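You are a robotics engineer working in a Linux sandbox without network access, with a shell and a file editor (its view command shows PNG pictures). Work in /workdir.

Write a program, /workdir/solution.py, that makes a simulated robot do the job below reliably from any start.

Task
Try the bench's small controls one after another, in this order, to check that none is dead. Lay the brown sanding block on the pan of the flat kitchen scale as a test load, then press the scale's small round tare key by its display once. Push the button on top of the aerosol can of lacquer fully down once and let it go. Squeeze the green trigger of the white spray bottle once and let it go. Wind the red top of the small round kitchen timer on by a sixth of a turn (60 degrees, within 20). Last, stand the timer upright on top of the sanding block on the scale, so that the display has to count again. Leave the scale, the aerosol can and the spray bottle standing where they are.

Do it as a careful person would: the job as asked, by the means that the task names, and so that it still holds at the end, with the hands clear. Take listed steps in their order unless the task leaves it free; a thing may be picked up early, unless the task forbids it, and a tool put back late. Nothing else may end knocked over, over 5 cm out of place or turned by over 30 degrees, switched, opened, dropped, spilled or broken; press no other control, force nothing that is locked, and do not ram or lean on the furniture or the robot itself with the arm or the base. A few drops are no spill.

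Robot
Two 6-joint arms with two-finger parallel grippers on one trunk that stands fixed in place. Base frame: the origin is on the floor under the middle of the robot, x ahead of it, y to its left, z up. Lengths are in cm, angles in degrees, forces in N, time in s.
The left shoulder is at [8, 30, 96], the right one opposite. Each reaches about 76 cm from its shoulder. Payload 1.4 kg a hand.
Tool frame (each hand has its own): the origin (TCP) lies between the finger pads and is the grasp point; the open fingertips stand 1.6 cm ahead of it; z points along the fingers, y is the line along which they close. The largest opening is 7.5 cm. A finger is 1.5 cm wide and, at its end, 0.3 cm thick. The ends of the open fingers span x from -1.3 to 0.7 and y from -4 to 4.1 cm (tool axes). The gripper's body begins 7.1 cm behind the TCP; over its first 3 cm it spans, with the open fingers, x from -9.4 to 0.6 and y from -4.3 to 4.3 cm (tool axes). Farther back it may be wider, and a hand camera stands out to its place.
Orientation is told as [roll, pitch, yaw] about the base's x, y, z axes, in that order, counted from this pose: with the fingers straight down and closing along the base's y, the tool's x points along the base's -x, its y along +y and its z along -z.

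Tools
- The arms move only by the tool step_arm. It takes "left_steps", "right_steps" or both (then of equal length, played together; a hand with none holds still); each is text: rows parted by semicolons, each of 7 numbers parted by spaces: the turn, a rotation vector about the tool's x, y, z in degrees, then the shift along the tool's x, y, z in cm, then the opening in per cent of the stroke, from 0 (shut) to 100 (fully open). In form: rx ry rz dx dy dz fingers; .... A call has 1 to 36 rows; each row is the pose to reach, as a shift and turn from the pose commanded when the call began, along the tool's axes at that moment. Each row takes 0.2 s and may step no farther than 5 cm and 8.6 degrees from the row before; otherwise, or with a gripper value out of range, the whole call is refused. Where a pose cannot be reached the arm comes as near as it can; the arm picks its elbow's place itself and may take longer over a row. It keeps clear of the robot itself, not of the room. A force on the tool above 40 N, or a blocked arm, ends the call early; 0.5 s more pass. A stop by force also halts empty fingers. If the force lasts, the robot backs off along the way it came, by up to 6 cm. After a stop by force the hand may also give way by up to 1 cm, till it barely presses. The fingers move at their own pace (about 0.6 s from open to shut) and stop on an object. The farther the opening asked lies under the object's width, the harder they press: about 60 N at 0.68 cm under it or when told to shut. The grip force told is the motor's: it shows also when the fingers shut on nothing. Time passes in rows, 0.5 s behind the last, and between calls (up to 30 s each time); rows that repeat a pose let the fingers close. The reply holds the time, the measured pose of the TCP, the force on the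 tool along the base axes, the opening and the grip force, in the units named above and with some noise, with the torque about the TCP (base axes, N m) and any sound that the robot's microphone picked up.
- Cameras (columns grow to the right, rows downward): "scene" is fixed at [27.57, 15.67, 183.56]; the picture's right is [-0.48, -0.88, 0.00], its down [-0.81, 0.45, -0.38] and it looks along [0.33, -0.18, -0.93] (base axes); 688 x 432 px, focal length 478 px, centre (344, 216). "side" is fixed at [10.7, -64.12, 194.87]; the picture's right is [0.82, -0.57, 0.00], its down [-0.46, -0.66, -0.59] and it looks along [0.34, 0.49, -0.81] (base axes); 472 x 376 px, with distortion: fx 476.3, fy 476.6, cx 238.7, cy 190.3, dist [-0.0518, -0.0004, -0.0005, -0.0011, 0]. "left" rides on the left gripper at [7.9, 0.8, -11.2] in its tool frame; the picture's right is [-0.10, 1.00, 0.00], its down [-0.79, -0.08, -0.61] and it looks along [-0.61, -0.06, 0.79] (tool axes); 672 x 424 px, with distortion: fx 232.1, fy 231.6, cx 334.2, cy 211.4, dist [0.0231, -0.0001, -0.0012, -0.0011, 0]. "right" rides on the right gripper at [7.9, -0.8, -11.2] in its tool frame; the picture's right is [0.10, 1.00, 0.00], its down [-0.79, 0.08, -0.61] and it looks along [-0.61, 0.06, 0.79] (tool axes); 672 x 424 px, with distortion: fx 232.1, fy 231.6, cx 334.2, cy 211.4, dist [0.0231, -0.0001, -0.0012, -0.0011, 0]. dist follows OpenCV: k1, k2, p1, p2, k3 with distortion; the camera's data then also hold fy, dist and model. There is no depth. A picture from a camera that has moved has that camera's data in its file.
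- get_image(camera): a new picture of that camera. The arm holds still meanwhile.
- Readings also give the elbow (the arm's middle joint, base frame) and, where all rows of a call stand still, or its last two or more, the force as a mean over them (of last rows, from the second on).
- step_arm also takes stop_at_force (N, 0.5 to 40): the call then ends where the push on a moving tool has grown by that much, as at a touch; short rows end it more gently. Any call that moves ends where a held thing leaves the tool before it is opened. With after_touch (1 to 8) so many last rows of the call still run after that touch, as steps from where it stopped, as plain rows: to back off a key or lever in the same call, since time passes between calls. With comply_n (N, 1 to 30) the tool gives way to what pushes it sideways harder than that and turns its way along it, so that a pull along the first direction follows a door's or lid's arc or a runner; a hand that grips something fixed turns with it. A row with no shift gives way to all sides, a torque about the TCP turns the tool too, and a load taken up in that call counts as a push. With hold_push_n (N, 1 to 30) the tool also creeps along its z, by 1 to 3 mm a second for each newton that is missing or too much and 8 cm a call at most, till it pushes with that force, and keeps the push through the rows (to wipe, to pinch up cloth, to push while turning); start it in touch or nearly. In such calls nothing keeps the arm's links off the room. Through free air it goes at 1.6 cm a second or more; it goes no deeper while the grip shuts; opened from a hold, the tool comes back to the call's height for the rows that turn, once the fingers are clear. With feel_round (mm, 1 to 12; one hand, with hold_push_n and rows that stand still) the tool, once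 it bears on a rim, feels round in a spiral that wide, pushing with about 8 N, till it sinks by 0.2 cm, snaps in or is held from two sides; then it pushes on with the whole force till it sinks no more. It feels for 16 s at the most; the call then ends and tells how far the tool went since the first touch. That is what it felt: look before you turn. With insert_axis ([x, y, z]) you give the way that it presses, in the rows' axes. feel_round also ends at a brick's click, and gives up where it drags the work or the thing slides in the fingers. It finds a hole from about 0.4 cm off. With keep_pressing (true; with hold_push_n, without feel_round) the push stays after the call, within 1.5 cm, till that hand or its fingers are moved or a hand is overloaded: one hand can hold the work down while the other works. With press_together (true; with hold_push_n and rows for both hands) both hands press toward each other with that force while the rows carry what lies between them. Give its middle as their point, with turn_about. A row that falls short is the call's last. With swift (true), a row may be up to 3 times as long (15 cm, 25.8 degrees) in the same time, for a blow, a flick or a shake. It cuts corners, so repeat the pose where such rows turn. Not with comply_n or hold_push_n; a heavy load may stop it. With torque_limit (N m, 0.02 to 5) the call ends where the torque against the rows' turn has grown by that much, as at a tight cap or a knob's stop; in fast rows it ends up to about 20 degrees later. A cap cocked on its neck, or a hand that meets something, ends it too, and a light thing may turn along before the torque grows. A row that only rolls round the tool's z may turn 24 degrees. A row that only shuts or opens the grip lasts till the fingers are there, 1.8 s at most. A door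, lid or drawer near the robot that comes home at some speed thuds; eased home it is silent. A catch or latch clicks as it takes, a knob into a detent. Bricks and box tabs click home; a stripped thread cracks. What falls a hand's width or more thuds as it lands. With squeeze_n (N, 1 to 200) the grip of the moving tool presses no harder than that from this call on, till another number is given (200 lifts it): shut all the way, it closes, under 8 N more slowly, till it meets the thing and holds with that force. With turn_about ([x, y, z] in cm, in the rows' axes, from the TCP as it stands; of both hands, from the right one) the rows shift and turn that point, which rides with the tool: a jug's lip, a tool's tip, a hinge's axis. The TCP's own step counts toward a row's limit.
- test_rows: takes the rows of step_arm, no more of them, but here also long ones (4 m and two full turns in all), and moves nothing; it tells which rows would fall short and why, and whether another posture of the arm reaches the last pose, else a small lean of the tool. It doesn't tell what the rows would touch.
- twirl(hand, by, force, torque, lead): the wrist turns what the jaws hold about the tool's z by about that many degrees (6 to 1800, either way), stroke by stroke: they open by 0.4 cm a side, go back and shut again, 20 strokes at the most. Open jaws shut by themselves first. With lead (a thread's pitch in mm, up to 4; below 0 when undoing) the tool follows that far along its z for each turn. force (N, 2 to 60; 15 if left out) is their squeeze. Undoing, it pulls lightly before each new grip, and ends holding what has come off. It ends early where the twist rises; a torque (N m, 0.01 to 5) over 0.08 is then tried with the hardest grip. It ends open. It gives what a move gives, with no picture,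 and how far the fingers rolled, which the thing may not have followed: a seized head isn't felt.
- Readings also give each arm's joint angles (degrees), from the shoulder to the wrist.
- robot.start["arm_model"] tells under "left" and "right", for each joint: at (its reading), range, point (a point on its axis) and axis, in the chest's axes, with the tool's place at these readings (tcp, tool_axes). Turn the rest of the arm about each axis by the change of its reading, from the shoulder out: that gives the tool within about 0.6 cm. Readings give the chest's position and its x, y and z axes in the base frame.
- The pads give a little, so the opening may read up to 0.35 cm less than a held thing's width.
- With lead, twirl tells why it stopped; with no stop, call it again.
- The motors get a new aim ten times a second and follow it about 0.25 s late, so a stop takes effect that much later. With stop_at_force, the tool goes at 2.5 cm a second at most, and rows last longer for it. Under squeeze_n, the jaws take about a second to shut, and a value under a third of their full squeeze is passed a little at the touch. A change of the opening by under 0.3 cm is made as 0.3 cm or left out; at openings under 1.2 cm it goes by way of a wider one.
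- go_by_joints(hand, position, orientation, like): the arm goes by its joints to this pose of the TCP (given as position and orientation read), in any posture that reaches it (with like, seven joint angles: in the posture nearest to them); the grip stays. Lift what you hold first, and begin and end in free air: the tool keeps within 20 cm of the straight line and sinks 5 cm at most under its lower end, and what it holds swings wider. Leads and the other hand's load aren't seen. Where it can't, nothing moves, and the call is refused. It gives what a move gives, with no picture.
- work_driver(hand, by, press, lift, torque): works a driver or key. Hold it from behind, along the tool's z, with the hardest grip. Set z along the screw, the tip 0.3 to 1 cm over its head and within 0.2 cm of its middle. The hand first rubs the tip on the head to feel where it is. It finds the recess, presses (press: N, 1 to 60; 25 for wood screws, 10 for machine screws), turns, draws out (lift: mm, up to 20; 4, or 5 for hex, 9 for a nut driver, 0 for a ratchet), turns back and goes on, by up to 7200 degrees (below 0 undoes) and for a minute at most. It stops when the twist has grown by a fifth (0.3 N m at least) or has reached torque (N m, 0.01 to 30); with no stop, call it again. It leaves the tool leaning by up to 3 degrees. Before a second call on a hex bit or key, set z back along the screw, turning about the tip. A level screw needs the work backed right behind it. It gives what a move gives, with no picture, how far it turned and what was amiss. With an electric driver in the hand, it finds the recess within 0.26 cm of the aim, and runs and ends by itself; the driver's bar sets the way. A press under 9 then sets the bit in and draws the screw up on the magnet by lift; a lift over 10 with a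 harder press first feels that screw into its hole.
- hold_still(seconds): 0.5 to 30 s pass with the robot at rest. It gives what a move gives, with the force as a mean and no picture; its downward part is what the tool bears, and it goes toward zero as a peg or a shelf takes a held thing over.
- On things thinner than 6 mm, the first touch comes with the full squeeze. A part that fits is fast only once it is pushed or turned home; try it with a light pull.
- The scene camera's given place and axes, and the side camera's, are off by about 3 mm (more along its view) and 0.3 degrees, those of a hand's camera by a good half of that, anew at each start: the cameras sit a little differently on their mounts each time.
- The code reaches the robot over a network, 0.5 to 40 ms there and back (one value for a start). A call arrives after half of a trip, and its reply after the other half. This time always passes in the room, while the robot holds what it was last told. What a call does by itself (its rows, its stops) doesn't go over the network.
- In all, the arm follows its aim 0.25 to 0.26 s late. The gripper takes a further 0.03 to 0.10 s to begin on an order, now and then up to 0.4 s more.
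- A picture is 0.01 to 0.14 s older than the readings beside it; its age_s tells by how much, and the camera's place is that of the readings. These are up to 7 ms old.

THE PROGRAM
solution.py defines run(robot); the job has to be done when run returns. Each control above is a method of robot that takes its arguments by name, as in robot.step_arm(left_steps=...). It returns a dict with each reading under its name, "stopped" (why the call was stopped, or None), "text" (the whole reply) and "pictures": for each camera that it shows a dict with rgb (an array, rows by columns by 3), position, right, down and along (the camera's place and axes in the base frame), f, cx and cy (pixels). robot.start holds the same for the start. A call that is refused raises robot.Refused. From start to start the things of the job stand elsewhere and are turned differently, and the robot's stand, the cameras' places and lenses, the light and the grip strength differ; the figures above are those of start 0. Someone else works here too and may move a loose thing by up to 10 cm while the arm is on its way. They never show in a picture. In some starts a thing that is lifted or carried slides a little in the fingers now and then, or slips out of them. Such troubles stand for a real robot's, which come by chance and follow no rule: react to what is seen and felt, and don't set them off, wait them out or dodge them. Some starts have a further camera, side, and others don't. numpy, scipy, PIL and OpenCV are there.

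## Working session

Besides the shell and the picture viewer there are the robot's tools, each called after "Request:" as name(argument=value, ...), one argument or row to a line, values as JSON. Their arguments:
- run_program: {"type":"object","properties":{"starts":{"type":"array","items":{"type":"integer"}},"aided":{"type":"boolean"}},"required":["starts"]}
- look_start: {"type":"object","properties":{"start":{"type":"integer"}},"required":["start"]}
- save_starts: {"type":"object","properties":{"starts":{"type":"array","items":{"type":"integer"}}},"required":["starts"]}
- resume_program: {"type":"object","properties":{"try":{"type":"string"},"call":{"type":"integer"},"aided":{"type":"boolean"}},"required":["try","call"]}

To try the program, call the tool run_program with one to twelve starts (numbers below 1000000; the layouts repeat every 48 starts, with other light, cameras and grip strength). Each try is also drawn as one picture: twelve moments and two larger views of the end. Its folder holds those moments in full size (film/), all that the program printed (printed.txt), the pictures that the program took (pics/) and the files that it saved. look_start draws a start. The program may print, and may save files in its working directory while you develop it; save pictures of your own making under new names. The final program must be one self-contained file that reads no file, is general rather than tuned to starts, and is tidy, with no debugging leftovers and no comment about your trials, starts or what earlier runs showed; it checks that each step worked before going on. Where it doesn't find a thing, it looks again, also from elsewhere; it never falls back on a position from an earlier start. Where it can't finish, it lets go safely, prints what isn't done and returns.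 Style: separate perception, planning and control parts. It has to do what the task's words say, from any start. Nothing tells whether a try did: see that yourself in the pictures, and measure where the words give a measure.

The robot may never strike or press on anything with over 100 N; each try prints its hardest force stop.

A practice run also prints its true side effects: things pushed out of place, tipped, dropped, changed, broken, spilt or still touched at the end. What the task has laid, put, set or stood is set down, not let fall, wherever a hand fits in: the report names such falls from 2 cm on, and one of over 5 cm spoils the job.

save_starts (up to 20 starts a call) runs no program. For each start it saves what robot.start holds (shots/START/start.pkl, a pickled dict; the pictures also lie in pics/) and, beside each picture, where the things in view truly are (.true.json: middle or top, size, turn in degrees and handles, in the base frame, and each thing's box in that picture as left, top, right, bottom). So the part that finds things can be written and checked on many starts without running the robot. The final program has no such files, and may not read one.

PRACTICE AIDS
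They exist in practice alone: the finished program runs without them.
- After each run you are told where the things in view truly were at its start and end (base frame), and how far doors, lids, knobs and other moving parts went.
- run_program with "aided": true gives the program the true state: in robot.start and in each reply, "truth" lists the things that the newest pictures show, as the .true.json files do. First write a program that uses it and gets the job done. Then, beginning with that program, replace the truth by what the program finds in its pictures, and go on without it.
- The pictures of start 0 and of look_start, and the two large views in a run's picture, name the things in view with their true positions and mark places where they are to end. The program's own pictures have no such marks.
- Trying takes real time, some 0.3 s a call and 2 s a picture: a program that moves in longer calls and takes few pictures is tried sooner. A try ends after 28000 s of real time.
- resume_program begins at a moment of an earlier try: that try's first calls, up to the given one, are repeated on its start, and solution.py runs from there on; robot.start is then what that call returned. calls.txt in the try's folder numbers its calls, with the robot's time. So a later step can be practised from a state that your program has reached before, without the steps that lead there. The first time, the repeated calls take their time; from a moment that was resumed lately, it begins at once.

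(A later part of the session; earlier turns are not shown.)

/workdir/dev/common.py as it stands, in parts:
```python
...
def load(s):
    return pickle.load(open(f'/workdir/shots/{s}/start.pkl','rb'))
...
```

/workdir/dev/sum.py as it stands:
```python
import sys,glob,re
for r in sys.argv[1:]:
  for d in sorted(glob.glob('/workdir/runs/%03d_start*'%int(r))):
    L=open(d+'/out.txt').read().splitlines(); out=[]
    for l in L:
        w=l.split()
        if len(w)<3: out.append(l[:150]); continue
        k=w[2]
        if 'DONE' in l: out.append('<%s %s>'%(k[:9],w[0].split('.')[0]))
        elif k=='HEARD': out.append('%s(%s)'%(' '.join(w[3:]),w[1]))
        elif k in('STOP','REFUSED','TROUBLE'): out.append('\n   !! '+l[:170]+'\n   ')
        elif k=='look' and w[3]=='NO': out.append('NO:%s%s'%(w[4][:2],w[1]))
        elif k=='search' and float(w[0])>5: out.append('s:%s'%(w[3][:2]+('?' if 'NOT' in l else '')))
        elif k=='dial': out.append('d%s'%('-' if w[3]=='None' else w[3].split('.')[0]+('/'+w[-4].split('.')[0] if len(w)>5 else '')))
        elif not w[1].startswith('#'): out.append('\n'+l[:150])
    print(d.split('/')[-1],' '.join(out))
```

Request:
run_program(
  starts=[6,9,10,11,15,16,17,18,19,21,22,23],
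  aided=true,
)

```text
start 6: the program ran to its end; ended at 285 s after 135 calls; force stops 0; side effects: none; picture: runs/025_start6/film.png
truly, at the start (base frame, cm): sanding block middle [48.5, 10.8, 81.5], turned -16.0 degrees; kitchen scale pan top [56.8, -5.0, 81.8], turned -90.0 degrees; kitchen scale tare button middle [46.4, -10.5, 81.9], slid to -0.0 (shut 0.0, open 0.2); lacquer spray button middle [65.0, -23.0, 99.2], slid to -0.0 (shut 0.0, open 0.3); spray bottle trigger middle [50.0, -34.9, 102.5], turned to -0.0 degrees (shut 0.0, open 20.0); dial middle [61.3, 16.0, 84.8], turned to 0.0 degrees (shut 0.0, open 355.0); kitchen timer middle [61.3, 16.0, 81.7], turned -33.0 degrees; rubber stamp middle [48.0, 20.0, 83.9], turned -90.0 degrees; spray bottle middle [50.0, -31.3, 93.5], turned 90.0 degrees; middle table drawer middle [61.1, 45.0, 70.1], slid to 0.0 (shut 0.0, open 32.0); lacquer spray can middle [65.0, -23.0, 89.0], turned -90.0 degrees; kitchen scale middle [55.0, -5.0, 80.9], turned -90.0 degrees; paint can key middle [70.0, 54.8, 80.3], turned -78.0 degrees; right table drawer middle [61.1, -5.5, 70.1], slid to 0.0 (shut 0.0, open 32.0)
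truly, at the end (base frame, cm): sanding block middle [57.4, -5.0, 83.3], turned -20.0 degrees; kitchen scale pan top [56.8, -5.0, 81.8], turned -90.0 degrees; kitchen scale tare button middle [46.4, -10.5, 81.9], slid to -0.0 (shut 0.0, open 0.2); lacquer spray button middle [65.0, -23.0, 99.2], slid to -0.0 (shut 0.0, open 0.3); spray bottle trigger middle [49.8, -34.8, 102.5], turned to -0.0 degrees (shut 0.0, open 20.0); dial middle [56.8, -5.0, 89.6], turned to 63.5 degrees (shut 0.0, open 355.0); kitchen timer middle [56.8, -5.0, 86.5], turned -93.0 degrees; spray bottle middle [49.9, -31.1, 93.5], turned 88.0 degrees; rubber stamp middle [48.0, 20.0, 83.9], turned -90.0 degrees; lacquer spray can middle [65.0, -23.0, 89.0], turned -90.0 degrees
truly, parts that move: kitchen scale tare button slides from 0 (shut) to 2 (open) mm: -0 at the start, -0 to 2 on the way, -0 at the end; lacquer spray button slides from 0 (shut) to 3 (open) mm: -0 at the start, -0 to -0 on the way, -0 at the end; spray bottle trigger turns from 0 (shut) to 20 (open) degrees: -0 at the start, -0 to 20 on the way, -0 at the end; dial turns from 0 (shut) to 355 (open) degrees: 0 at the start, 0 to 67 on the way, 63.5 at the end; middle table drawer slides from 0 (shut) to 320 (open) mm: 0 at the start, 0 to 0 on the way, 0 at the end; right table drawer slides from 0 (shut) to 320 (open) mm: 0 at the start, 0 to 0 on the way, 0 at the end
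All steps are done. The dial was read at 65 degrees.

start 9: the program ran to its end; ended at 264 s after 137 calls; force stops 0; side effects: none; picture: runs/025_start9/film.png
truly, at the start (base frame, cm): sanding block middle [49.1, 16.8, 81.5], turned -7.0 degrees; kitchen scale pan top [61.8, 0.0, 81.8], turned -90.0 degrees; kitchen scale tare button middle [51.4, -5.5, 81.9], slid to -0.0 (shut 0.0, open 0.2); lacquer spray button middle [70.0, -18.0, 99.2], slid to -0.0 (shut 0.0, open 0.3); spray bottle trigger middle [55.0, -29.9, 102.5], turned to -0.0 degrees (shut 0.0, open 20.0); dial middle [69.6, 26.1, 84.8], turned to 0.0 degrees (shut 0.0, open 355.0); kitchen timer middle [69.6, 26.1, 81.7], turned -135.0 degrees; rubber stamp middle [53.0, 25.0, 83.9], turned -90.0 degrees; spray bottle middle [55.0, -26.3, 93.5], turned 90.0 degrees; kitchen scale middle [60.0, 0.0, 80.9], turned -90.0 degrees; middle table drawer middle [66.1, 50.0, 70.1], slid to 0.0 (shut 0.0, open 32.0); lacquer spray can middle [70.0, -18.0, 89.0], turned -90.0 degrees; right table drawer middle [66.1, -0.5, 70.1], slid to 0.0 (shut 0.0, open 32.0)
truly, at the end (base frame, cm): sanding block middle [63.2, -0.1, 83.3], turned -11.0 degrees; kitchen scale pan top [61.8, 0.0, 81.8], turned -90.0 degrees; kitchen scale tare button middle [51.4, -5.5, 81.9], slid to -0.0 (shut 0.0, open 0.2); lacquer spray button middle [70.0, -18.0, 99.2], slid to -0.0 (shut 0.0, open 0.3); spray bottle trigger middle [54.9, -30.2, 102.5], turned to -0.0 degrees (shut 0.0, open 20.0); dial middle [63.1, 0.1, 89.6], turned to 68.6 degrees (shut 0.0, open 355.0); kitchen timer middle [63.1, 0.1, 86.5], turned -134.0 degrees; spray bottle middle [54.9, -26.6, 93.5], turned 90.0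 degrees; rubber stamp middle [53.0, 25.0, 83.9], turned -90.0 degrees
truly, parts that move: kitchen scale tare button slides from 0 (shut) to 2 (open) mm: -0 at the start, -0 to 2 on the way, -0 at the end; lacquer spray button slides from 0 (shut) to 3 (open) mm: -0 at the start, -0 to -0 on the way, -0 at the end; spray bottle trigger turns from 0 (shut) to 20 (open) degrees: -0 at the start, -0 to 20 on the way, -0 at the end; dial turns from 0 (shut) to 355 (open) degrees: 0 at the start, 0 to 72.1 on the way, 68.6 at the end; middle table drawer slides from 0 (shut) to 320 (open) mm: 0 at the start, 0 to 0 on the way, 0 at the end; right table drawer slides from 0 (shut) to 320 (open) mm: 0 at the start, 0 to 0 on the way, 0 at the end
All steps are done. The dial was read at 71 degrees.

start 10: the program ran to its end; ended at 373 s after 184 calls; force stops 0; side effects: none; picture: runs/025_start10/film.png
truly, at the start (base frame, cm): sanding block middle [43.4, 14.0, 81.5], turned -11.0 degrees; kitchen scale pan top [56.8, 0.0, 81.8], turned -90.0 degrees; kitchen scale tare button middle [46.4, -5.5, 81.9], slid to -0.0 (shut 0.0, open 0.2); lacquer spray button middle [65.0, -18.0, 99.2], slid to -0.0 (shut 0.0, open 0.3); spray bottle trigger middle [50.0, -29.9, 102.5], turned to -0.0 degrees (shut 0.0, open 20.0); dial middle [62.9, 13.7, 84.8], turned to 0.0 degrees (shut 0.0, open 355.0); kitchen timer middle [62.9, 13.7, 81.7], turned 178.0 degrees; rubber stamp middle [48.0, 25.0, 83.9], turned -90.0 degrees; spray bottle middle [50.0, -26.3, 93.5], turned 90.0 degrees; kitchen scale middle [55.0, 0.0, 80.9], turned -90.0 degrees; middle table drawer middle [61.1, 50.0, 70.1], slid to 0.0 (shut 0.0, open 32.0); lacquer spray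 can middle [65.0, -18.0, 89.0], turned -90.0 degrees; right table drawer middle [61.1, -0.5, 70.1], slid to 0.0 (shut 0.0, open 32.0); paint can key middle [70.0, 59.8, 80.3], turned -78.0 degrees
truly, at the end (base frame, cm): sanding block middle [57.3, -0.1, 83.3], turned -10.0 degrees; kitchen scale pan top [56.8, 0.0, 81.8], turned -90.0 degrees; kitchen scale tare button middle [46.4, -5.5, 81.9], slid to -0.0 (shut 0.0, open 0.2); lacquer spray button middle [65.0, -18.0, 99.2], slid to -0.0 (shut 0.0, open 0.3); spray bottle trigger middle [50.0, -30.2, 102.5], turned to -0.0 degrees (shut 0.0, open 20.0); dial middle [57.5, 0.1, 89.6], turned to 58.0 degrees (shut 0.0, open 355.0); kitchen timer middle [57.5, 0.1, 86.5], turned -61.0 degrees; spray bottle middle [50.0, -26.5, 93.5], turned 90.0 degrees; rubber stamp middle [48.0, 25.0, 83.9], turned -90.0 degrees; lacquer spray can middle [65.0, -18.0, 89.0], turned -90.0 degrees
truly, parts that move: kitchen scale tare button slides from 0 (shut) to 2 (open) mm: -0 at the start, -0 to 2 on the way, -0 at the end; lacquer spray button slides from 0 (shut) to 3 (open) mm: -0 at the start, -0 to -0 on the way, -0 at the end; spray bottle trigger turns from 0 (shut) to 20 (open) degrees: -0 at the start, -0 to 20 on the way, -0 at the end; dial turns from 0 (shut) to 355 (open) degrees: 0 at the start, 0 to 64.6 on the way, 58 at the end; middle table drawer slides from 0 (shut) to 320 (open) mm: 0 at the start, 0 to 0 on the way, 0 at the end; right table drawer slides from 0 (shut) to 320 (open) mm: 0 at the start, 0 to 0 on the way, 0 at the end
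All steps are done. The dial was read at 62 degrees.

start 11: the program ran to its end; ended at 366 s after 174 calls; force stops 0; side effects: none; picture: runs/025_start11/film.png
truly, at the start (base frame, cm): sanding block middle [46.3, 8.9, 81.5], turned 168.0 degrees; kitchen scale pan top [56.8, -5.0, 81.8], turned -90.0 degrees; kitchen scale tare button middle [46.4, -10.5, 81.9], slid to -0.0 (shut 0.0, open 0.2); lacquer spray button middle [65.0, -23.0, 99.2], slid to -0.0 (shut 0.0, open 0.3); spray bottle trigger middle [50.0, -34.9, 102.5], turned to -0.0 degrees (shut 0.0, open 20.0); dial middle [57.1, 23.1, 84.8], turned to 0.0 degrees (shut 0.0, open 355.0); kitchen timer middle [57.1, 23.1, 81.7], turned 43.0 degrees; rubber stamp middle [48.0, 20.0, 83.9], turned -90.0 degrees; spray bottle middle [50.0, -31.3, 93.5], turned 90.0 degrees; middle table drawer middle [61.1, 45.0, 70.1], slid to 0.0 (shut 0.0, open 32.0); lacquer spray can middle [65.0, -23.0, 89.0], turned -90.0 degrees; kitchen scale middle [55.0, -5.0, 80.9], turned -90.0 degrees; paint can key middle [70.0, 54.8, 80.3], turned -78.0 degrees; right table drawer middle [61.1, -5.5, 70.1], slid to 0.0 (shut 0.0, open 32.0)
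truly, at the end (base frame, cm): sanding block middle [57.0, -4.9, 83.3], turned 150.0 degrees; kitchen scale pan top [56.8, -5.0, 81.8], turned -90.0 degrees; kitchen scale tare button middle [46.4, -10.5, 81.9], slid to -0.0 (shut 0.0, open 0.2); lacquer spray button middle [65.0, -23.0, 99.2], slid to -0.0 (shut 0.0, open 0.3); spray bottle trigger middle [49.7, -34.9, 102.5], turned to -0.0 degrees (shut 0.0, open 20.0); dial middle [57.3, -4.8, 89.6], turned to 58.8 degrees (shut 0.0, open 355.0); kitchen timer middle [57.3, -4.8, 86.5], turned -129.0 degrees; spray bottle middle [49.8, -31.3, 93.5], turned 88.0 degrees; rubber stamp middle [48.0, 20.0, 83.9], turned -90.0 degrees; lacquer spray can middle [65.0, -23.0, 89.0], turned -90.0 degrees
truly, parts that move: kitchen scale tare button slides from 0 (shut) to 2 (open) mm: -0 at the start, -0 to 2 on the way, -0 at the end; lacquer spray button slides from 0 (shut) to 3 (open) mm: -0 at the start, -0 to -0 on the way, -0 at the end; spray bottle trigger turns from 0 (shut) to 20 (open) degrees: -0 at the start, -0 to 20 on the way, -0 at the end; dial turns from 0 (shut) to 355 (open) degrees: 0 at the start, 0 to 62.3 on the way, 58.8 at the end; middle table drawer slides from 0 (shut) to 320 (open) mm: 0 at the start, 0 to 0 on the way, 0 at the end; right table drawer slides from 0 (shut) to 320 (open) mm: 0 at the start, 0 to 0 on the way, 0 at the end
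All steps are done. The dial was read at 63 degrees.

start 15: the program ran to its end; ended at 338 s after 174 calls; force stops 0; side effects: none; picture: runs/025_start15/film.png
truly, at the start (base frame, cm): sanding block middle [46.2, 20.0, 81.5], turned 176.0 degrees; kitchen scale pan top [51.8, 5.0, 81.8], turned -90.0 degrees; kitchen scale tare button middle [41.4, -0.5, 81.9], slid to -0.0 (shut 0.0, open 0.2); lacquer spray button middle [60.0, -13.0, 99.2], slid to -0.0 (shut 0.0, open 0.3); spray bottle trigger middle [45.0, -24.9, 102.5], turned to -0.0 degrees (shut 0.0, open 20.0); dial middle [60.7, 27.2, 84.8], turned to 0.0 degrees (shut 0.0, open 355.0); kitchen timer middle [60.7, 27.2, 81.7], turned 56.0 degrees; rubber stamp middle [43.0, 30.0, 83.9], turned -90.0 degrees; spray bottle middle [45.0, -21.3, 93.5], turned 90.0 degrees; lacquer spray can middle [60.0, -13.0, 89.0], turned -90.0 degrees; kitchen scale middle [50.0, 5.0, 80.9], turned -90.0 degrees; middle table drawer middle [56.1, 55.0, 70.1], slid to 0.0 (shut 0.0, open 32.0); right table drawer middle [56.1, 4.5, 70.1], slid to 0.0 (shut 0.0, open 32.0); paint can key middle [65.0, 64.8, 80.3], turned -78.0 degrees
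truly, at the end (base frame, cm): sanding block middle [51.8, 4.6, 83.3], turned 169.0 degrees; kitchen scale pan top [51.8, 5.0, 81.8], turned -90.0 degrees; kitchen scale tare button middle [41.4, -0.5, 81.9], slid to -0.0 (shut 0.0, open 0.2); lacquer spray button middle [60.0, -13.0, 99.2], slid to -0.0 (shut 0.0, open 0.3); spray bottle trigger middle [45.0, -25.2, 102.5], turned to -0.0 degrees (shut 0.0, open 20.0); dial middle [51.8, 4.4, 89.6], turned to 60.4 degrees (shut 0.0, open 355.0); kitchen timer middle [51.8, 4.4, 86.5], turned -50.0 degrees; rubber stamp middle [43.0, 30.0, 83.9], turned -90.0 degrees; spray bottle middle [45.0, -21.5, 93.5], turned 90.0 degrees; lacquer spray can middle [60.0, -13.0, 89.0], turned -90.0 degrees; kitchen scale middle [50.0, 5.0, 80.9], turned -90.0 degrees
truly, parts that move: kitchen scale tare button slides from 0 (shut) to 2 (open) mm: -0 at the start, -0 to 2 on the way, -0 at the end; lacquer spray button slides from 0 (shut) to 3 (open) mm: -0 at the start, -0 to -0 on the way, -0 at the end; spray bottle trigger turns from 0 (shut) to 20 (open) degrees: -0 at the start, -0 to 20 on the way, -0 at the end; dial turns from 0 (shut) to 355 (open) degrees: 0 at the start, 0 to 65.1 on the way, 60.4 at the end; middle table drawer slides from 0 (shut) to 320 (open) mm: 0 at the start, 0 to 0 on the way, 0 at the end; right table drawer slides from 0 (shut) to 320 (open) mm: 0 at the start, 0 to 0 on the way, 0 at the end
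All steps are done. The dial was read at 63 degrees.

start 16: the program ran to its end; ended at 240 s after 118 calls; force stops 0; side effects: none; picture: runs/025_start16/film.png
truly, at the start (base frame, cm): sanding block middle [38.6, 10.9, 81.5], turned 19.0 degrees; kitchen scale pan top [51.8, -5.0, 81.8], turned -90.0 degrees; kitchen scale tare button middle [41.4, -10.5, 81.9], slid to -0.0 (shut 0.0, open 0.2); lacquer spray button middle [60.0, -23.0, 99.2], slid to -0.0 (shut 0.0, open 0.3); spray bottle trigger middle [45.0, -34.9, 102.5], turned to -0.0 degrees (shut 0.0, open 20.0); dial middle [58.0, 15.8, 84.8], turned to 0.0 degrees (shut 0.0, open 355.0); kitchen timer middle [58.0, 15.8, 81.7], turned -49.0 degrees; rubber stamp middle [43.0, 20.0, 83.9], turned -90.0 degrees; spray bottle middle [45.0, -31.3, 93.5], turned 90.0 degrees; middle table drawer middle [56.1, 45.0, 70.1], slid to 0.0 (shut 0.0, open 32.0); kitchen scale middle [50.0, -5.0, 80.9], turned -90.0 degrees; lacquer spray can middle [60.0, -23.0, 89.0], turned -90.0 degrees; right table drawer middle [56.1, -5.5, 70.1], slid to 0.0 (shut 0.0, open 32.0); paint can key middle [65.0, 54.8, 80.3], turned -78.0 degrees
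truly, at the end (base frame, cm): sanding block middle [51.8, -5.1, 83.3], turned 19.0 degrees; kitchen scale pan top [51.8, -5.0, 81.8], turned -90.0 degrees; kitchen scale tare button middle [41.4, -10.5, 81.9], slid to -0.0 (shut 0.0, open 0.2); lacquer spray button middle [60.0, -23.0, 99.2], slid to -0.0 (shut 0.0, open 0.3); spray bottle trigger middle [44.8, -35.0, 102.5], turned to -0.0 degrees (shut 0.0, open 20.0); dial middle [51.6, -4.9, 89.6], turned to 55.2 degrees (shut 0.0, open 355.0); kitchen timer middle [51.6, -4.9, 86.5], turned -48.0 degrees; spray bottle middle [44.9, -31.3, 93.5], turned 89.0 degrees; rubber stamp middle [43.0, 20.0, 83.9], turned -90.0 degrees; lacquer spray can middle [60.0, -23.0, 89.0], turned -90.0 degrees
truly, parts that move: kitchen scale tare button slides from 0 (shut) to 2 (open) mm: -0 at the start, -0 to 2 on the way, -0 at the end; lacquer spray button slides from 0 (shut) to 3 (open) mm: -0 at the start, -0 to -0 on the way, -0 at the end; spray bottle trigger turns from 0 (shut) to 20 (open) degrees: -0 at the start, -0 to 20 on the way, -0 at the end; dial turns from 0 (shut) to 355 (open) degrees: 0 at the start, 0 to 66.1 on the way, 55.2 at the end; middle table drawer slides from 0 (shut) to 320 (open) mm: 0 at the start, 0 to 0 on the way, 0 at the end; right table drawer slides from 0 (shut) to 320 (open) mm: 0 at the start, 0 to 0 on the way, 0 at the end
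All steps are done. The dial was read at 64 degrees.

start 17: the program ran to its end; ended at 317 s after 162 calls; force stops 0; side effects: none; picture: runs/025_start17/film.png
truly, at the start (base frame, cm): sanding block middle [50.9, 16.1, 81.5], turned -174.0 degrees; kitchen scale pan top [61.8, 0.0, 81.8], turned -90.0 degrees; kitchen scale tare button middle [51.4, -5.5, 81.9], slid to -0.0 (shut 0.0, open 0.2); lacquer spray button middle [70.0, -18.0, 99.2], slid to -0.0 (shut 0.0, open 0.3); spray bottle trigger middle [55.0, -29.9, 102.5], turned to -0.0 degrees (shut 0.0, open 20.0); dial middle [67.6, 30.1, 84.8], turned to 0.0 degrees (shut 0.0, open 355.0); kitchen timer middle [67.6, 30.1, 81.7], turned 8.0 degrees; rubber stamp middle [53.0, 25.0, 83.9], turned -90.0 degrees; spray bottle middle [55.0, -26.3, 93.5], turned 90.0 degrees; kitchen scale middle [60.0, 0.0, 80.9], turned -90.0 degrees; middle table drawer middle [66.1, 50.0, 70.1], slid to 0.0 (shut 0.0, open 32.0); lacquer spray can middle [70.0, -18.0, 89.0], turned -90.0 degrees
truly, at the end (base frame, cm): sanding block middle [61.1, -0.4, 83.3], turned 171.0 degrees; kitchen scale pan top [61.8, 0.0, 81.8], turned -90.0 degrees; kitchen scale tare button middle [51.4, -5.5, 81.9], slid to -0.0 (shut 0.0, open 0.2); lacquer spray button middle [70.0, -18.0, 99.2], slid to -0.0 (shut 0.0, open 0.3); spray bottle trigger middle [55.0, -30.1, 102.5], turned to -0.0 degrees (shut 0.0, open 20.0); dial middle [61.1, 0.1, 89.6], turned to 58.0 degrees (shut 0.0, open 355.0); kitchen timer middle [61.1, 0.1, 86.5], turned -60.0 degrees; spray bottle middle [55.0, -26.4, 93.5], turned 90.0 degrees; rubber stamp middle [53.0, 25.0, 83.9], turned -90.0 degrees
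truly, parts that move: kitchen scale tare button slides from 0 (shut) to 2 (open) mm: -0 at the start, -0 to 2 on the way, -0 at the end; lacquer spray button slides from 0 (shut) to 3 (open) mm: -0 at the start, -0 to -0 on the way, -0 at the end; spray bottle trigger turns from 0 (shut) to 20 (open) degrees: -0 at the start, -0 to 20 on the way, -0 at the end; dial turns from 0 (shut) to 355 (open) degrees: 0 at the start, 0 to 68.5 on the way, 58 at the end; middle table drawer slides from 0 (shut) to 320 (open) mm: 0 at the start, 0 to 0 on the way, 0 at the end; right table drawer slides from 0 (shut) to 320 (open) mm: 0 at the start, 0 to 0 on the way, 0 at the end
All steps are done. The dial was read at 69 degrees.

start 18: the program ran to its end; ended at 219 s after 109 calls; force stops 0; side effects: none; picture: runs/025_start18/film.png
truly, at the start (base frame, cm): sanding block middle [48.0, 14.0, 81.5], turned -90.0 degrees; kitchen scale pan top [56.8, 0.0, 81.8], turned -90.0 degrees; kitchen scale tare button middle [46.4, -5.5, 81.9], slid to -0.0 (shut 0.0, open 0.2); lacquer spray button middle [65.0, -18.0, 99.2], slid to -0.0 (shut 0.0, open 0.3); spray bottle trigger middle [50.0, -29.9, 102.5], turned to -0.0 degrees (shut 0.0, open 20.0); dial middle [61.9, 24.5, 84.8], turned to 0.0 degrees (shut 0.0, open 355.0); kitchen timer middle [61.9, 24.5, 81.7], turned -72.0 degrees; rubber stamp middle [48.0, 25.0, 83.9], turned -90.0 degrees; spray bottle middle [50.0, -26.3, 93.5], turned 90.0 degrees; middle table drawer middle [61.1, 50.0, 70.1], slid to 0.0 (shut 0.0, open 32.0); kitchen scale middle [55.0, 0.0, 80.9], turned -90.0 degrees; lacquer spray can middle [65.0, -18.0, 89.0], turned -90.0 degrees; right table drawer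 middle [61.1, -0.5, 70.1], slid to 0.0 (shut 0.0, open 32.0); paint can key middle [70.0, 59.8, 80.3], turned -78.0 degrees
truly, at the end (base frame, cm): sanding block middle [56.6, 0.2, 83.3], turned -100.0 degrees; kitchen scale pan top [56.8, 0.0, 81.8], turned -90.0 degrees; kitchen scale tare button middle [46.4, -5.5, 81.9], slid to -0.0 (shut 0.0, open 0.2); lacquer spray button middle [65.0, -18.0, 99.2], slid to -0.0 (shut 0.0, open 0.3); spray bottle trigger middle [50.0, -30.2, 102.5], turned to -0.0 degrees (shut 0.0, open 20.0); dial middle [56.9, 0.4, 89.6], turned to 64.2 degrees (shut 0.0, open 355.0); kitchen timer middle [56.9, 0.4, 86.5], turned -72.0 degrees; spray bottle middle [50.0, -26.5, 93.5], turned 90.0 degrees; rubber stamp middle [48.0, 25.0, 83.9], turned -90.0 degrees; lacquer spray can middle [65.0, -18.0, 89.0], turned -90.0 degrees
truly, parts that move: kitchen scale tare button slides from 0 (shut) to 2 (open) mm: -0 at the start, -0 to 2 on the way, -0 at the end; lacquer spray button slides from 0 (shut) to 3 (open) mm: -0 at the start, -0 to -0 on the way, -0 at the end; spray bottle trigger turns from 0 (shut) to 20 (open) degrees: -0 at the start, -0 to 20 on the way, -0 at the end; dial turns from 0 (shut) to 355 (open) degrees: 0 at the start, 0 to 67.6 on the way, 64.2 at the end; middle table drawer slides from 0 (shut) to 320 (open) mm: 0 at the start, 0 to 0 on the way, 0 at the end; right table drawer slides from 0 (shut) to 320 (open) mm: 0 at the start, 0 to 0 on the way, 0 at the end
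All steps are done. The dial was read at 67 degrees.

start 19: the program ran to its end; ended at 323 s after 162 calls; force stops 0; side effects: none; picture: runs/025_start19/film.png
truly, at the start (base frame, cm): sanding block middle [48.0, 14.0, 81.5], turned -90.0 degrees; kitchen scale pan top [56.8, 0.0, 81.8], turned -90.0 degrees; kitchen scale tare button middle [46.4, -5.5, 81.9], slid to -0.0 (shut 0.0, open 0.2); lacquer spray button middle [65.0, -18.0, 99.2], slid to -0.0 (shut 0.0, open 0.3); spray bottle trigger middle [50.0, -29.9, 102.5], turned to -0.0 degrees (shut 0.0, open 20.0); dial middle [68.4, 14.9, 84.8], turned to 0.0 degrees (shut 0.0, open 355.0); kitchen timer middle [68.4, 14.9, 81.7], turned 125.0 degrees; rubber stamp middle [48.0, 25.0, 83.9], turned -90.0 degrees; spray bottle middle [50.0, -26.3, 93.5], turned 90.0 degrees; middle table drawer middle [61.1, 50.0, 70.1], slid to 0.0 (shut 0.0, open 32.0); kitchen scale middle [55.0, 0.0, 80.9], turned -90.0 degrees; lacquer spray can middle [65.0, -18.0, 89.0], turned -90.0 degrees; right table drawer middle [61.1, -0.5, 70.1], slid to 0.0 (shut 0.0, open 32.0); paint can key middle [70.0, 59.8, 80.3], turned -78.0 degrees
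truly, at the end (base frame, cm): sanding block middle [56.8, 0.3, 83.3], turned -100.0 degrees; kitchen scale pan top [56.8, 0.0, 81.8], turned -90.0 degrees; kitchen scale tare button middle [46.4, -5.5, 81.9], slid to -0.0 (shut 0.0, open 0.2); lacquer spray button middle [65.0, -18.0, 99.2], slid to -0.0 (shut 0.0, open 0.3); spray bottle trigger middle [49.7, -30.0, 102.5], turned to -0.0 degrees (shut 0.0, open 20.0); dial middle [56.5, 0.5, 89.6], turned to 57.2 degrees (shut 0.0, open 355.0); kitchen timer middle [56.5, 0.5, 86.5], turned -43.0 degrees; spray bottle middle [49.9, -26.4, 93.5], turned 88.0 degrees; rubber stamp middle [48.0, 25.0, 83.9], turned -90.0 degrees; lacquer spray can middle [65.0, -18.0, 89.0], turned -90.0 degrees
truly, parts that move: kitchen scale tare button slides from 0 (shut) to 2 (open) mm: -0 at the start, -0 to 2 on the way, -0 at the end; lacquer spray button slides from 0 (shut) to 3 (open) mm: -0 at the start, -0 to -0 on the way, -0 at the end; spray bottle trigger turns from 0 (shut) to 20 (open) degrees: -0 at the start, -0 to 20 on the way, -0 at the end; dial turns from 0 (shut) to 355 (open) degrees: 0 at the start, 0 to 68 on the way, 57.2 at the end; middle table drawer slides from 0 (shut) to 320 (open) mm: 0 at the start, 0 to 0 on the way, 0 at the end; right table drawer slides from 0 (shut) to 320 (open) mm: 0 at the start, 0 to 0 on the way, 0 at the end
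All steps are done. The dial was read at 68 degrees.

start 21: the program ran to its end; ended at 328 s after 177 calls; force stops 0; side effects: none; picture: runs/025_start21/film.png
truly, at the start (base frame, cm): sanding block middle [43.0, 14.0, 81.5], turned -90.0 degrees; kitchen scale pan top [51.8, 0.0, 81.8], turned -90.0 degrees; kitchen scale tare button middle [41.4, -5.5, 81.9], slid to -0.0 (shut 0.0, open 0.2); lacquer spray button middle [60.0, -18.0, 99.2], slid to -0.0 (shut 0.0, open 0.3); spray bottle trigger middle [45.3, -30.0, 102.5], turned to -0.0 degrees (shut 0.0, open 20.0); dial middle [59.2, 27.6, 84.8], turned to 0.0 degrees (shut 0.0, open 355.0); kitchen timer middle [59.2, 27.6, 81.7], turned -100.0 degrees; rubber stamp middle [43.0, 25.0, 83.9], turned -90.0 degrees; spray bottle middle [45.1, -26.3, 93.5], turned 94.0 degrees; lacquer spray can middle [60.0, -18.0, 89.0], turned -90.0 degrees; middle table drawer middle [56.1, 50.0, 70.1], slid to 0.0 (shut 0.0, open 32.0); kitchen scale middle [50.0, 0.0, 80.9], turned -90.0 degrees; right table drawer middle [56.1, -0.5, 70.1], slid to 0.0 (shut 0.0, open 32.0); paint can key middle [65.0, 59.8, 80.3], turned -78.0 degrees
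truly, at the end (base frame, cm): sanding block middle [51.9, -0.1, 83.3], turned -60.0 degrees; kitchen scale pan top [51.8, 0.0, 81.8], turned -90.0 degrees; kitchen scale tare button middle [41.4, -5.5, 81.9], slid to -0.0 (shut 0.0, open 0.2); lacquer spray button middle [60.0, -18.0, 99.2], slid to -0.0 (shut 0.0, open 0.3); spray bottle trigger middle [45.3, -30.0, 102.5], turned to -0.0 degrees (shut 0.0, open 20.0); dial middle [59.2, 27.6, 84.8], turned to 0.0 degrees (shut 0.0, open 355.0); kitchen timer middle [59.2, 27.6, 81.7], turned -100.0 degrees; spray bottle middle [45.1, -26.3, 93.5], turned 94.0 degrees; rubber stamp middle [43.0, 25.3, 83.9], turned -88.0 degrees; lacquer spray can middle [60.0, -18.0, 89.0], turned -90.0 degrees
truly, parts that move: kitchen scale tare button slides from 0 (shut) to 2 (open) mm: -0 at the start, -0 to 2 on the way, -0 at the end; lacquer spray button slides from 0 (shut) to 3 (open) mm: -0 at the start, -0 to -0 on the way, -0 at the end; spray bottle trigger turns from 0 (shut) to 20 (open) degrees: -0 at the start, -0 to -0 on the way, -0 at the end; dial turns from 0 (shut) to 355 (open) degrees: 0 at the start, 0 to 0 on the way, 0 at the end; middle table drawer slides from 0 (shut) to 320 (open) mm: 0 at the start, 0 to 0 on the way, 0 at the end; right table drawer slides from 0 (shut) to 320 (open) mm: 0 at the start, 0 to 0 on the way, 0 at the end
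Stopped, as cannot get a clear sight of the bottle. Not done: squeeze the trigger; wind the timer; stand the timer on the block.

start 22: the program ran to its end; ended at 226 s after 112 calls; force stops 0; side effects: none; picture: runs/025_start22/film.png
truly, at the start (base frame, cm): sanding block middle [48.4, 9.5, 81.5], turned 8.0 degrees; kitchen scale pan top [61.8, -5.0, 81.8], turned -90.0 degrees; kitchen scale tare button middle [51.4, -10.5, 81.9], slid to -0.0 (shut 0.0, open 0.2); lacquer spray button middle [70.0, -23.0, 99.2], slid to -0.0 (shut 0.0, open 0.3); spray bottle trigger middle [55.0, -34.9, 102.5], turned to -0.0 degrees (shut 0.0, open 20.0); dial middle [67.2, 23.1, 84.8], turned to 0.0 degrees (shut 0.0, open 355.0); kitchen timer middle [67.2, 23.1, 81.7], turned -127.0 degrees; rubber stamp middle [53.0, 20.0, 83.9], turned -90.0 degrees; spray bottle middle [55.0, -31.3, 93.5], turned 90.0 degrees; middle table drawer middle [66.1, 45.0, 70.1], slid to 0.0 (shut 0.0, open 32.0); kitchen scale middle [60.0, -5.0, 80.9], turned -90.0 degrees; lacquer spray can middle [70.0, -23.0, 89.0], turned -90.0 degrees; paint can key middle [75.0, 54.8, 80.3], turned -78.0 degrees
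truly, at the end (base frame, cm): sanding block middle [61.9, -4.9, 83.3], turned 10.0 degrees; kitchen scale pan top [61.8, -5.0, 81.8], turned -90.0 degrees; kitchen scale tare button middle [51.4, -10.5, 81.9], slid to -0.0 (shut 0.0, open 0.2); lacquer spray button middle [70.0, -23.0, 99.2], slid to -0.0 (shut 0.0, open 0.3); spray bottle trigger middle [54.9, -35.1, 102.5], turned to -0.0 degrees (shut 0.0, open 20.0); dial middle [62.2, -4.4, 89.6], turned to 63.9 degrees (shut 0.0, open 355.0); kitchen timer middle [62.2, -4.4, 86.5], turned -136.0 degrees; spray bottle middle [54.9, -31.4, 93.5], turned 90.0 degrees; rubber stamp middle [53.0, 20.0, 83.9], turned -90.0 degrees
truly, parts that move: kitchen scale tare button slides from 0 (shut) to 2 (open) mm: -0 at the start, -0 to 2 on the way, -0 at the end; lacquer spray button slides from 0 (shut) to 3 (open) mm: -0 at the start, -0 to 0.1 on the way, -0 at the end; spray bottle trigger turns from 0 (shut) to 20 (open) degrees: -0 at the start, -0 to 20 on the way, -0 at the end; dial turns from 0 (shut) to 355 (open) degrees: 0 at the start, 0 to 69 on the way, 63.9 at the end; middle table drawer slides from 0 (shut) to 320 (open) mm: 0 at the start, 0 to 0 on the way, 0 at the end; right table drawer slides from 0 (shut) to 320 (open) mm: 0 at the start, 0 to 0 on the way, 0 at the end
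All steps are done. The dial was read at 66 degrees.

start 23: the program ran to its end; ended at 571 s after 297 calls; force stops 0; side effects: none; picture: runs/025_start23/film.png
truly, at the start (base frame, cm): sanding block middle [50.0, 15.5, 81.5], turned -177.0 degrees; kitchen scale pan top [61.8, 0.0, 81.8], turned -90.0 degrees; kitchen scale tare button middle [51.4, -5.5, 81.9], slid to -0.0 (shut 0.0, open 0.2); lacquer spray button middle [70.0, -18.0, 99.2], slid to -0.0 (shut 0.0, open 0.3); spray bottle trigger middle [55.0, -29.9, 102.5], turned to -0.0 degrees (shut 0.0, open 20.0); dial middle [70.9, 21.4, 84.8], turned to 0.0 degrees (shut 0.0, open 355.0); kitchen timer middle [70.9, 21.4, 81.7], turned 151.0 degrees; rubber stamp middle [53.0, 25.0, 83.9], turned -90.0 degrees; spray bottle middle [55.0, -26.3, 93.5], turned 90.0 degrees; kitchen scale middle [60.0, 0.0, 80.9], turned -90.0 degrees; middle table drawer middle [66.1, 50.0, 70.1], slid to 0.0 (shut 0.0, open 32.0); lacquer spray can middle [70.0, -18.0, 89.0], turned -90.0 degrees; right table drawer middle [66.1, -0.5, 70.1], slid to 0.0 (shut 0.0, open 32.0)
truly, at the end (base frame, cm): sanding block middle [62.2, -0.1, 83.3], turned 169.0 degrees; kitchen scale pan top [61.8, 0.0, 81.8], turned -90.0 degrees; kitchen scale tare button middle [51.4, -5.5, 81.9], slid to -0.0 (shut 0.0, open 0.2); lacquer spray button middle [70.0, -18.0, 99.2], slid to -0.0 (shut 0.0, open 0.3); spray bottle trigger middle [54.9, -30.1, 102.5], turned to -0.0 degrees (shut 0.0, open 20.0); dial middle [62.3, 0.0, 89.6], turned to 49.8 degrees (shut 0.0, open 355.0); kitchen timer middle [62.3, 0.0, 86.5], turned -73.0 degrees; spray bottle middle [54.9, -26.4, 93.5], turned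 90.0 degrees; rubber stamp middle [53.0, 25.0, 83.9], turned -90.0 degrees
truly, parts that move: kitchen scale tare button slides from 0 (shut) to 2 (open) mm: -0 at the start, -0 to 2 on the way, -0 at the end; lacquer spray button slides from 0 (shut) to 3 (open) mm: -0 at the start, -0 to -0 on the way, -0 at the end; spray bottle trigger turns from 0 (shut) to 20 (open) degrees: -0 at the start, -0 to 20 on the way, -0 at the end; dial turns from 0 (shut) to 355 (open) degrees: 0 at the start, 0 to 62.9 on the way, 49.8 at the end; middle table drawer slides from 0 (shut) to 320 (open) mm: 0 at the start, 0 to 0 on the way, 0 at the end; right table drawer slides from 0 (shut) to 320 (open) mm: 0 at the start, 0 to 0 on the way, 0 at the end
All steps are done. The dial was read at 59 degrees.
```

```bash
cd /workdir/dev; export OMP_NUM_THREADS=1; sed -i "s/elif k in('STOP','REFUSED','TROUBLE')/elif k=='PEAK': out.append('PEAK'+' '.join(w[3:]))\n        elif k in('STOP','REFUSED','TROUBLE')/" sum.py; python3 sum.py 25 | cut -c1-700
```

```text
025_start10 <lay_block 52> click(#38) <press_tar 79> 
   !!  92.4 #44 STOP stopped in row 16 (right hand): the arm was blocked (hand on something outside); the commanded pose is now the measured one
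    click(#44) PEAK[0.0, 0.1, -0.3] -0.0 [ 0.08 -0.07 0.25 0.17 -0.21 -0.1 ] 
   !!  93.2 #45 TROUBLE Failure('the right arm was stopped (stopped in row 16 (right hand): the arm was blocked (hand on something outside); the commanded pose is now the measu
    <push_can 103> click(#58) <squeeze_t 126> s:ti NO:ti#71 d- d- d- d- d- d- d- d- d59/-0 d- d35/32 d- d2/62 <wind_time 329> <stand_tim 371>
025_start11 
   !!  43.2 #25 TROUBLE Failure('the pose is out of reach') bl[57.1, -5.0, 84.0]|150,6 ti[57.1, 23.1, 81.7]|43,0 0.0 -0.0 -0.0 -0.0
    s:bo s:bl NO:bl#41 <lay_block 110> click(#67) <press_tar 138> 
   !! 151.3 #73 STOP stopped in row 16 (right hand): the arm was blocked (hand on something outside); the commanded pose is now the measured one
    click(#73) PEAK[2.1, 0.0, -0.1] -0.0 [ 0.06 -0.01 0.25 0.05 -0.19 -0.1 ] 
   !! 152.0 #74 TROUBLE Failure('the right arm was stopped (stopped in row 16 (right hand): the arm was blocked (hand on something outside); the commanded pose is now the measu
    <push_can 161> click(#89) <squeeze_t 185> d- d- d- d- d- d3/0 d- d38/34 d- d3/61 <wind_time 320> <stand_tim 363>
025_start15 <lay_block 56> click(#36) <press_tar 73> 
   !! 116.7 #64 STOP stopped in row 17 (left hand): the arm was blocked (hand on something outside); the commanded pose is now the measured one
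    click(#64) PEAK[4.2, -3.7, 0.8] -0.0 [ 0.1 -0.07 -0.14 0.08 -0.06 -0. ] 
   !! 117.5 #65 TROUBLE Failure('the left arm was stopped (stopped in row 17 (left hand): the arm was blocked (hand on something outside); the commanded pose is now the measure
    <push_can 127> click(#81) <squeeze_t 157> s:ti NO:ti#92 d- d- d- d- d59/0 d- d35/32 d- d3/63 <wind_time 295> <stand_tim 335>
025_start16 s:sc <lay_block 61> click(#39) <press_tar 81> 
   !!  94.6 #45 STOP stopped in row 16 (right hand): the arm was blocked (hand on something outside); the commanded pose is now the measured one
    click(#45) PEAK[-0.5, 0.3, -0.4] -0.0 [ 0.02 0. 0.13 0.03 -0.1 0. ] 
   !!  95.3 #46 TROUBLE Failure('the right arm was stopped (stopped in row 16 (right hand): the arm was blocked (hand on something outside); the commanded pose is now the measu
    <push_can 105> click(#60) <squeeze_t 129> d59/0 d- d35/33 d- d4/64 <wind_time 194> s:ca <stand_tim 238>
025_start17 s:sc NO:sc#26 <lay_block 58> click(#39) <press_tar 85> 
   !!  98.2 #45 STOP stopped in row 16 (right hand): the arm was blocked (hand on something outside); the commanded pose is now the measured one
    click(#45) PEAK[-4.9, -1.8, 0.1] -0.0 [-0.02 0.12 0.15 0.03 -0.09 0.1 ] 
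   !!  98.9 #46 TROUBLE Failure('the right arm was stopped (stopped in row 16 (right hand): the arm was blocked (hand on something outside); the commanded pose is now the measu
    <push_can 109> click(#58) <squeeze_t 130> d- d- d- d- d59/0 d- d33/33 d- d9/66 <wind_time 270> <stand_tim 315>
025_start18 <lay_block 54> click(#39) <press_tar 76> 
   !!  89.6 #45 STOP stopped in row 16 (right hand): the arm was blocked (hand on something outside); the commanded pose is now the measured one
    click(#45) PEAK[0.2, 0.1, 0.2] -0.0 [ 0.01 0. 0.14 0.04 -0.09 0. ] 
   !!  90.3 #46 TROUBLE Failure('the right arm was stopped (stopped in row 16 (right hand): the arm was blocked (hand on something outside); the commanded pose is now the measu
    <push_can 100> click(#60) <squeeze_t 123> d56/0 d30/34 d33/33 d7/67 <wind_time 176> <stand_tim 217>
025_start19 <lay_block 53> click(#35) <press_tar 73> 
   !!  86.7 #41 STOP stopped in row 17 (right hand): the arm was blocked (hand on something outside); the commanded pose is now the measured one
    click(#41) PEAK[4.0, 1.5, 1.4] -0.0 [ 0.09 -0.1 0.29 0.07 -0.19 -0.2 ] 
   !!  87.5 #42 TROUBLE Failure('the right arm was stopped (stopped in row 17 (right hand): the arm was blocked (hand on something outside); the commanded pose is now the measu
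    <push_can 98> click(#56) <squeeze_t 120> d- d- d- d- d- d- d0/0 d- d32/33 d- d8/65 <wind_time 283> <stand_tim 321>
025_start21 
   !!  42.2 #25 STOP stopped in row 6 (right hand): the held thing left the tool; the commanded pose is now the measured one
    
   !!  42.9 #26 TROUBLE Failure('the right arm was stopped (stopped in row 6 (right hand): the held thing left the tool; the commanded pose is now the measured one)') bl[42.9, 
    s:bl NO:bl#43 s:st <lay_block 125> click(#72) <press_tar 152> s:bo 
   !! 187.7 #88 STOP stopped in row 17 (left hand): the arm was blocked (hand on something outside); the commanded pose is now the measured one
    click(#88) PEAK[4.7, -3.9, 0.7] -0.0 [ 0.2 0.02 -0.11 -0.08 0.06 0.2 ] 
   !! 188.5 #89 TROUBLE Failure('the left arm was stopped (stopped in row 17 (left hand): the arm was blocked (hand on something outside); the commanded pose is now the measure
    <push_can 199> s:bo NO:bo#100 s:bo NO:bo#104 s:bo NO:bo#108 
   !! 218.7 #108 TROUBLE Failure('cannot get a clear sight of the bottle') bl[51.9, -0.1, 83.3]|-60,0 ti[59.2, 27.6, 81.7]|-100,0 0.0 -0.0 -0.0 -0.0
    s:bo NO:bo#117 s:bo NO:bo#121 s:bo NO:bo#125 
   !! 242.2 #125 TROUBLE Failure('cannot get a clear sight of the bottle') bl[51.9, -0.1, 83.3]|-60,0 ti[59.2, 27.6, 81.7]|-100,0 0.0 -0.0 -0.0 -0.0
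    s:bo NO:bo#134 s:bo NO:bo#138 s:bo NO:bo#142 
   !! 268.1 #142 TROUBLE Failure('cannot get a clear sight of the bottle') bl[51.9, -0.1, 83.3]|-60,0 ti[59.2, 27.6, 81.7]|-100,0 0.0 -0.0 -0.0 -0.0
    s:bo NO:bo#151 s:bo NO:bo#155 s:bo NO:bo#159 
   !! 294.6 #159 TROUBLE Failure('cannot get a clear sight of the bottle') bl[51.9, -0.1, 83.3]|-60,0 ti[59.2, 27.6, 81.7]|-100,0 0.0 -0.0 -0.0 -0.0
    s:bo NO:bo#168 s:bo NO:bo#172 s:bo NO:bo#176 
   !! 320.3 #176 TROUBLE Failure('cannot get a clear sight of the bottle') bl[51.9, -0.1, 83.3]|-60,0 ti[59.2, 27.6, 81.7]|-100,0 0.0 -0.0 -0.0 -0.0
   
025_start22 <lay_block 54> click(#35) <press_tar 71> 
   !!  83.8 #41 STOP stopped in row 16 (right hand): the arm was blocked (hand on something outside); the commanded pose is now the measured one
    click(#41) PEAK[1.2, -0.5, -1.0] -0.0 [ 0.02 0.02 0.15 -0.06 -0.06 0.1 ] 
   !!  84.5 #42 TROUBLE Failure('the right arm was stopped (stopped in row 16 (right hand): the arm was blocked (hand on something outside); the commanded pose is now the measu
    <push_can 94> click(#54) <squeeze_t 115> d0/0 d38/36 d32/34 d6/68 <wind_time 180> <stand_tim 224>
025_start23 <lay_block 53> click(#39) <press_tar 81> 
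   !!  93.9 #45 STOP stopped in row 16 (right hand): the arm was blocked (hand on something outside); the commanded pose is now the measured one
    click(#45) PEAK[4.3, 0.8, 0.9] -0.0 [-0.02 -0.03 -0.07 -0.09 0.28 -0.1 ] 
   !!  94.7 #46 TROUBLE Failure('the right arm was stopped (stopped in row 16 (right hand): the arm was blocked (hand on something outside); the commanded pose is now the measu
    <push_can 105> click(#60) <squeeze_t 128> d- d- d- d- d- d- d- d- d- d- d- d- d- d- d- d- d- d- d- d- d- d- d59/0 d- d13/13 d- d28/27 d46/46 d41/45 d59/62 <wind_time 514> s:bo <stand_tim 569>
025_start6 s:bo <lay_block 58> click(#43) <press_tar 89> 
   !! 102.3 #49 STOP stopped in row 17 (right hand): the arm was blocked (hand on something outside); the commanded pose is now the measured one
    click(#49) PEAK[1.9, 1.0, 3.3] -0.0 [ 0.04 0.08 0.28 0.01 -0.35 0. ] 
   !! 103.1 #50 TROUBLE Failure('the right arm was stopped (stopped in row 17 (right hand): the arm was blocked (hand on something outside); the commanded pose is now the measu
    <push_can 112> click(#62) <squeeze_t 133> d- d- d1/0 d33/34 d32/32 d5/66 <wind_time 214> 
   !! 232.0 #108 STOP stopped in row 10 (left hand): the held thing left the tool; the commanded pose is now the measured one
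    
   !! 232.7 #109 TROUBLE Failure('the left arm was stopped (stopped in row 10 (left hand): the held thing left the tool; the commanded pose is now the measured one)') bl[57.4, 
    <stand_tim 283>
025_start9 <lay_block 54> click(#42) <press_tar 83> 
   !!  96.4 #48 STOP stopped in row 16 (right hand): the arm was blocked (hand on something outside); the commanded pose is now the measured one
    click(#48) PEAK[6.1, 1.7, 0.3] -0.0 [-0.04 0.08 0.04 -0.1 0.28 0. ] 
   !!  97.1 #49 TROUBLE Failure('the right arm was stopped (stopped in row 16 (right hand): the arm was blocked (hand on something outside); the commanded pose is now the measu
    <push_can 107> click(#64) <squeeze_t 132> d1/0 d26/25 d25/23 d44/46 d43/45 d11/71 <wind_time 217> <stand_tim 262>
```

```bash
cd /workdir/dev; export OMP_NUM_THREADS=1; cat > t7.py <<'E'
import glob,pickle,numpy as np
for d,a,b in (('013_start13',9,30),('019_start13',48,61)):
    L=pickle.load(open('/workdir/runs/'+d+'/log.pkl','rb'))
    for i,(n,k,o) in list(enumerate(L))[a:b]:
        if not o: continue
        t=[t['now'] for t in o.get('truth',[]) if t['name']=='lacquer spray button']
        rows=k.get('right_steps','').split(';')
        print(i,n,{x:y for x,y in k.items() if 'steps' not in x},len(rows),rows[-1],t,o.get('right_position'),o.get('right_ft_force'),o.get('heard',''),(o.get('stopped') or '')[:40])
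E
python3 t7.py; cat ../runs/019_start13/printed.txt | tail -30; ls ../runs/019_start13 . 
```

```text
9 get_image {'camera': 'right'} 1  [-0.0] None None  
10 step_arm {} 3 0.210 2.633 -0.242 1.724 0.082 1.213 0.000 [-0.0] [59.24, -23.01, 101.97] [-2.9, 0.0, 2.3]  
11 step_arm {} 3 0.210 2.634 -0.237 1.231 -0.060 0.614 0.000 [0.02] [59.24, -22.98, 101.92] [3.7, -0.3, 7.5]  
12 get_image {'camera': 'right'} 1  [0.02] None None  
13 step_arm {} 3 0.105 1.317 -0.117 0.603 -0.029 0.315 0.000 [-0.0] [59.2, -22.98, 101.89] [-4.0, -0.9, 3.6]  
14 step_arm {} 3 0.105 1.317 -0.115 0.598 -0.028 0.315 0.000 [0.03] [59.2, -22.97, 101.78] [-4.4, -0.2, 3.8] click 
15 step_arm {} 3 0.105 1.317 -0.114 0.592 -0.028 0.315 0.000 [0.17] [59.21, -22.99, 101.67] [4.3, 1.0, 11.0] click 
16 step_arm {} 3 0.105 1.317 -0.113 0.586 -0.027 0.316 0.000 [0.17] [59.19, -23.01, 101.63] [0.7, 0.2, 9.5]  
17 step_arm {} 3 0.105 1.318 -0.112 0.580 -0.027 0.316 0.000 [0.16] [59.16, -23.0, 101.57] [-4.0, -0.7, 7.9]  
18 step_arm {} 3 0.105 1.318 -0.111 0.574 -0.027 0.316 0.000 [0.25] [59.18, -22.95, 101.46] [3.1, 1.0, 11.5]  
19 step_arm {} 3 0.105 1.318 -0.110 0.570 -0.026 0.315 0.000 [0.25] [59.08, -22.97, 101.37] [-5.2, -0.2, 8.4]  
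20 step_arm {} 3 0.105 1.318 -0.108 0.562 -0.026 0.316 0.000 [0.3] [59.09, -22.97, 101.29] [2.5, 0.3, 13.9]  
21 get_image {'camera': 'right'} 1  [0.3] None None  
22 step_arm {} 3 0.105 1.319 -0.107 0.557 -0.025 0.315 0.000 [0.3] [59.05, -22.99, 101.23] [-2.2, 0.0, 11.0]  
23 step_arm {} 3 0.105 1.318 -0.106 0.552 -0.025 0.315 0.000 [0.3] [59.05, -22.94, 101.2] [0.5, 1.0, 15.0]  
24 step_arm {} 3 0.105 1.318 -0.105 0.546 -0.025 0.314 0.000 [0.3] [59.04, -22.97, 101.19] [1.2, 1.3, 15.3]  
25 step_arm {} 3 0.105 1.318 -0.103 0.540 -0.024 0.314 0.000 [0.3] [59.02, -22.97, 101.14] [-3.7, 0.4, 13.4]  
26 step_arm {} 3 0.105 1.318 -0.102 0.534 -0.024 0.313 0.000 [0.3] [59.03, -22.89, 101.13] [1.5, 0.2, 18.1]  
27 step_arm {} 3 0.105 1.318 -0.102 0.528 -0.023 0.313 0.000 [0.3] [58.99, -22.97, 101.08] [-4.5, -0.1, 14.9]  
28 step_arm {} 5 -1.904 -23.715 2.003 -9.337 0.095 -9.730 0.000 [-0.0] [59.25, -23.03, 103.18] [-2.5, -0.8, -1.7]  
48 step_arm {} 4 -0.030 1.230 -0.035 0.547 0.021 0.322 0.000 [-0.0] [59.72, -22.87, 101.92] [-3.1, -0.2, 3.8]  
49 step_arm {} 4 -0.030 1.230 -0.034 0.542 0.021 0.322 0.000 [0.0] [59.71, -22.88, 101.91] [-1.8, -0.6, 5.7] click 
50 step_arm {} 4 -0.030 1.230 -0.034 0.536 0.020 0.322 0.000 [0.15] [59.71, -22.92, 101.73] [3.7, 1.1, 9.6] click 
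51 step_arm {} 4 -0.030 1.230 -0.034 0.531 0.020 0.322 0.000 [0.09] [59.67, -22.92, 101.73] [-1.2, -0.8, 7.7]  
52 step_arm {} 4 -0.030 1.230 -0.034 0.526 0.020 0.322 0.000 [0.12] [59.66, -22.94, 101.66] [-2.8, -0.7, 7.8]  
53 step_arm {} 4 -0.030 1.231 -0.033 0.521 0.020 0.322 0.000 [0.22] [59.64, -22.95, 101.53] [-0.6, 0.6, 9.1]  
54 step_arm {} 4 -0.030 1.231 -0.033 0.516 0.020 0.322 0.000 [0.22] [59.59, -22.96, 101.45] [-3.5, 0.3, 8.5]  
55 step_arm {} 4 -0.030 1.231 -0.033 0.510 0.020 0.321 0.000 [0.26] [59.56, -22.92, 101.37] [-1.0, 0.3, 10.6]  
56 step_arm {} 4 -0.030 1.231 -0.033 0.505 0.020 0.321 0.000 [0.3] [59.58, -22.92, 101.31] [3.1, 1.1, 15.1]  
57 step_arm {} 4 -0.030 1.231 -0.032 0.500 0.019 0.320 0.000 [0.3] [59.56, -22.91, 101.27] [0.5, 0.5, 13.9]  
58 step_arm {} 4 -0.030 1.231 -0.032 0.495 0.019 0.320 0.000 [0.3] [59.56, -22.9, 101.24] [1.1, 0.3, 14.6]  
59 step_arm {} 14 0.499 -21.225 0.599 -7.559 -0.220 -12.436 0.000 [-0.0] [58.13, -23.02, 106.58] [6.0, 1.1, 2.9]  
60 step_arm {} 25 20.429 -48.709 10.305 3.387 1.028 2.688 0.000 [-0.0] [56.74, -22.45, 103.58] [0.5, -0.4, 2.0]  
.:
a1.py
a2.py
build.py
can.py
common.py
e1.py
e2.py
e3.py
e4.py
e5.py
e6.py
e7.py
e8.py
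ed.py
explib.py
f1.py
f2.py
f3.py
kin.py
lib.py
par.pkl
replay.py
shapes.py
show.py
sum.py
t1.py
t10.py
t11.py
t2.py
t3.py
t4.py
t5.py
t6.py
t7.py
t8.py
t9.py
wrap.py
x1.py

../runs/019_start13:
calls.txt
film
film.png
log.pkl
out.txt
pics
printed.txt
solution.py
```

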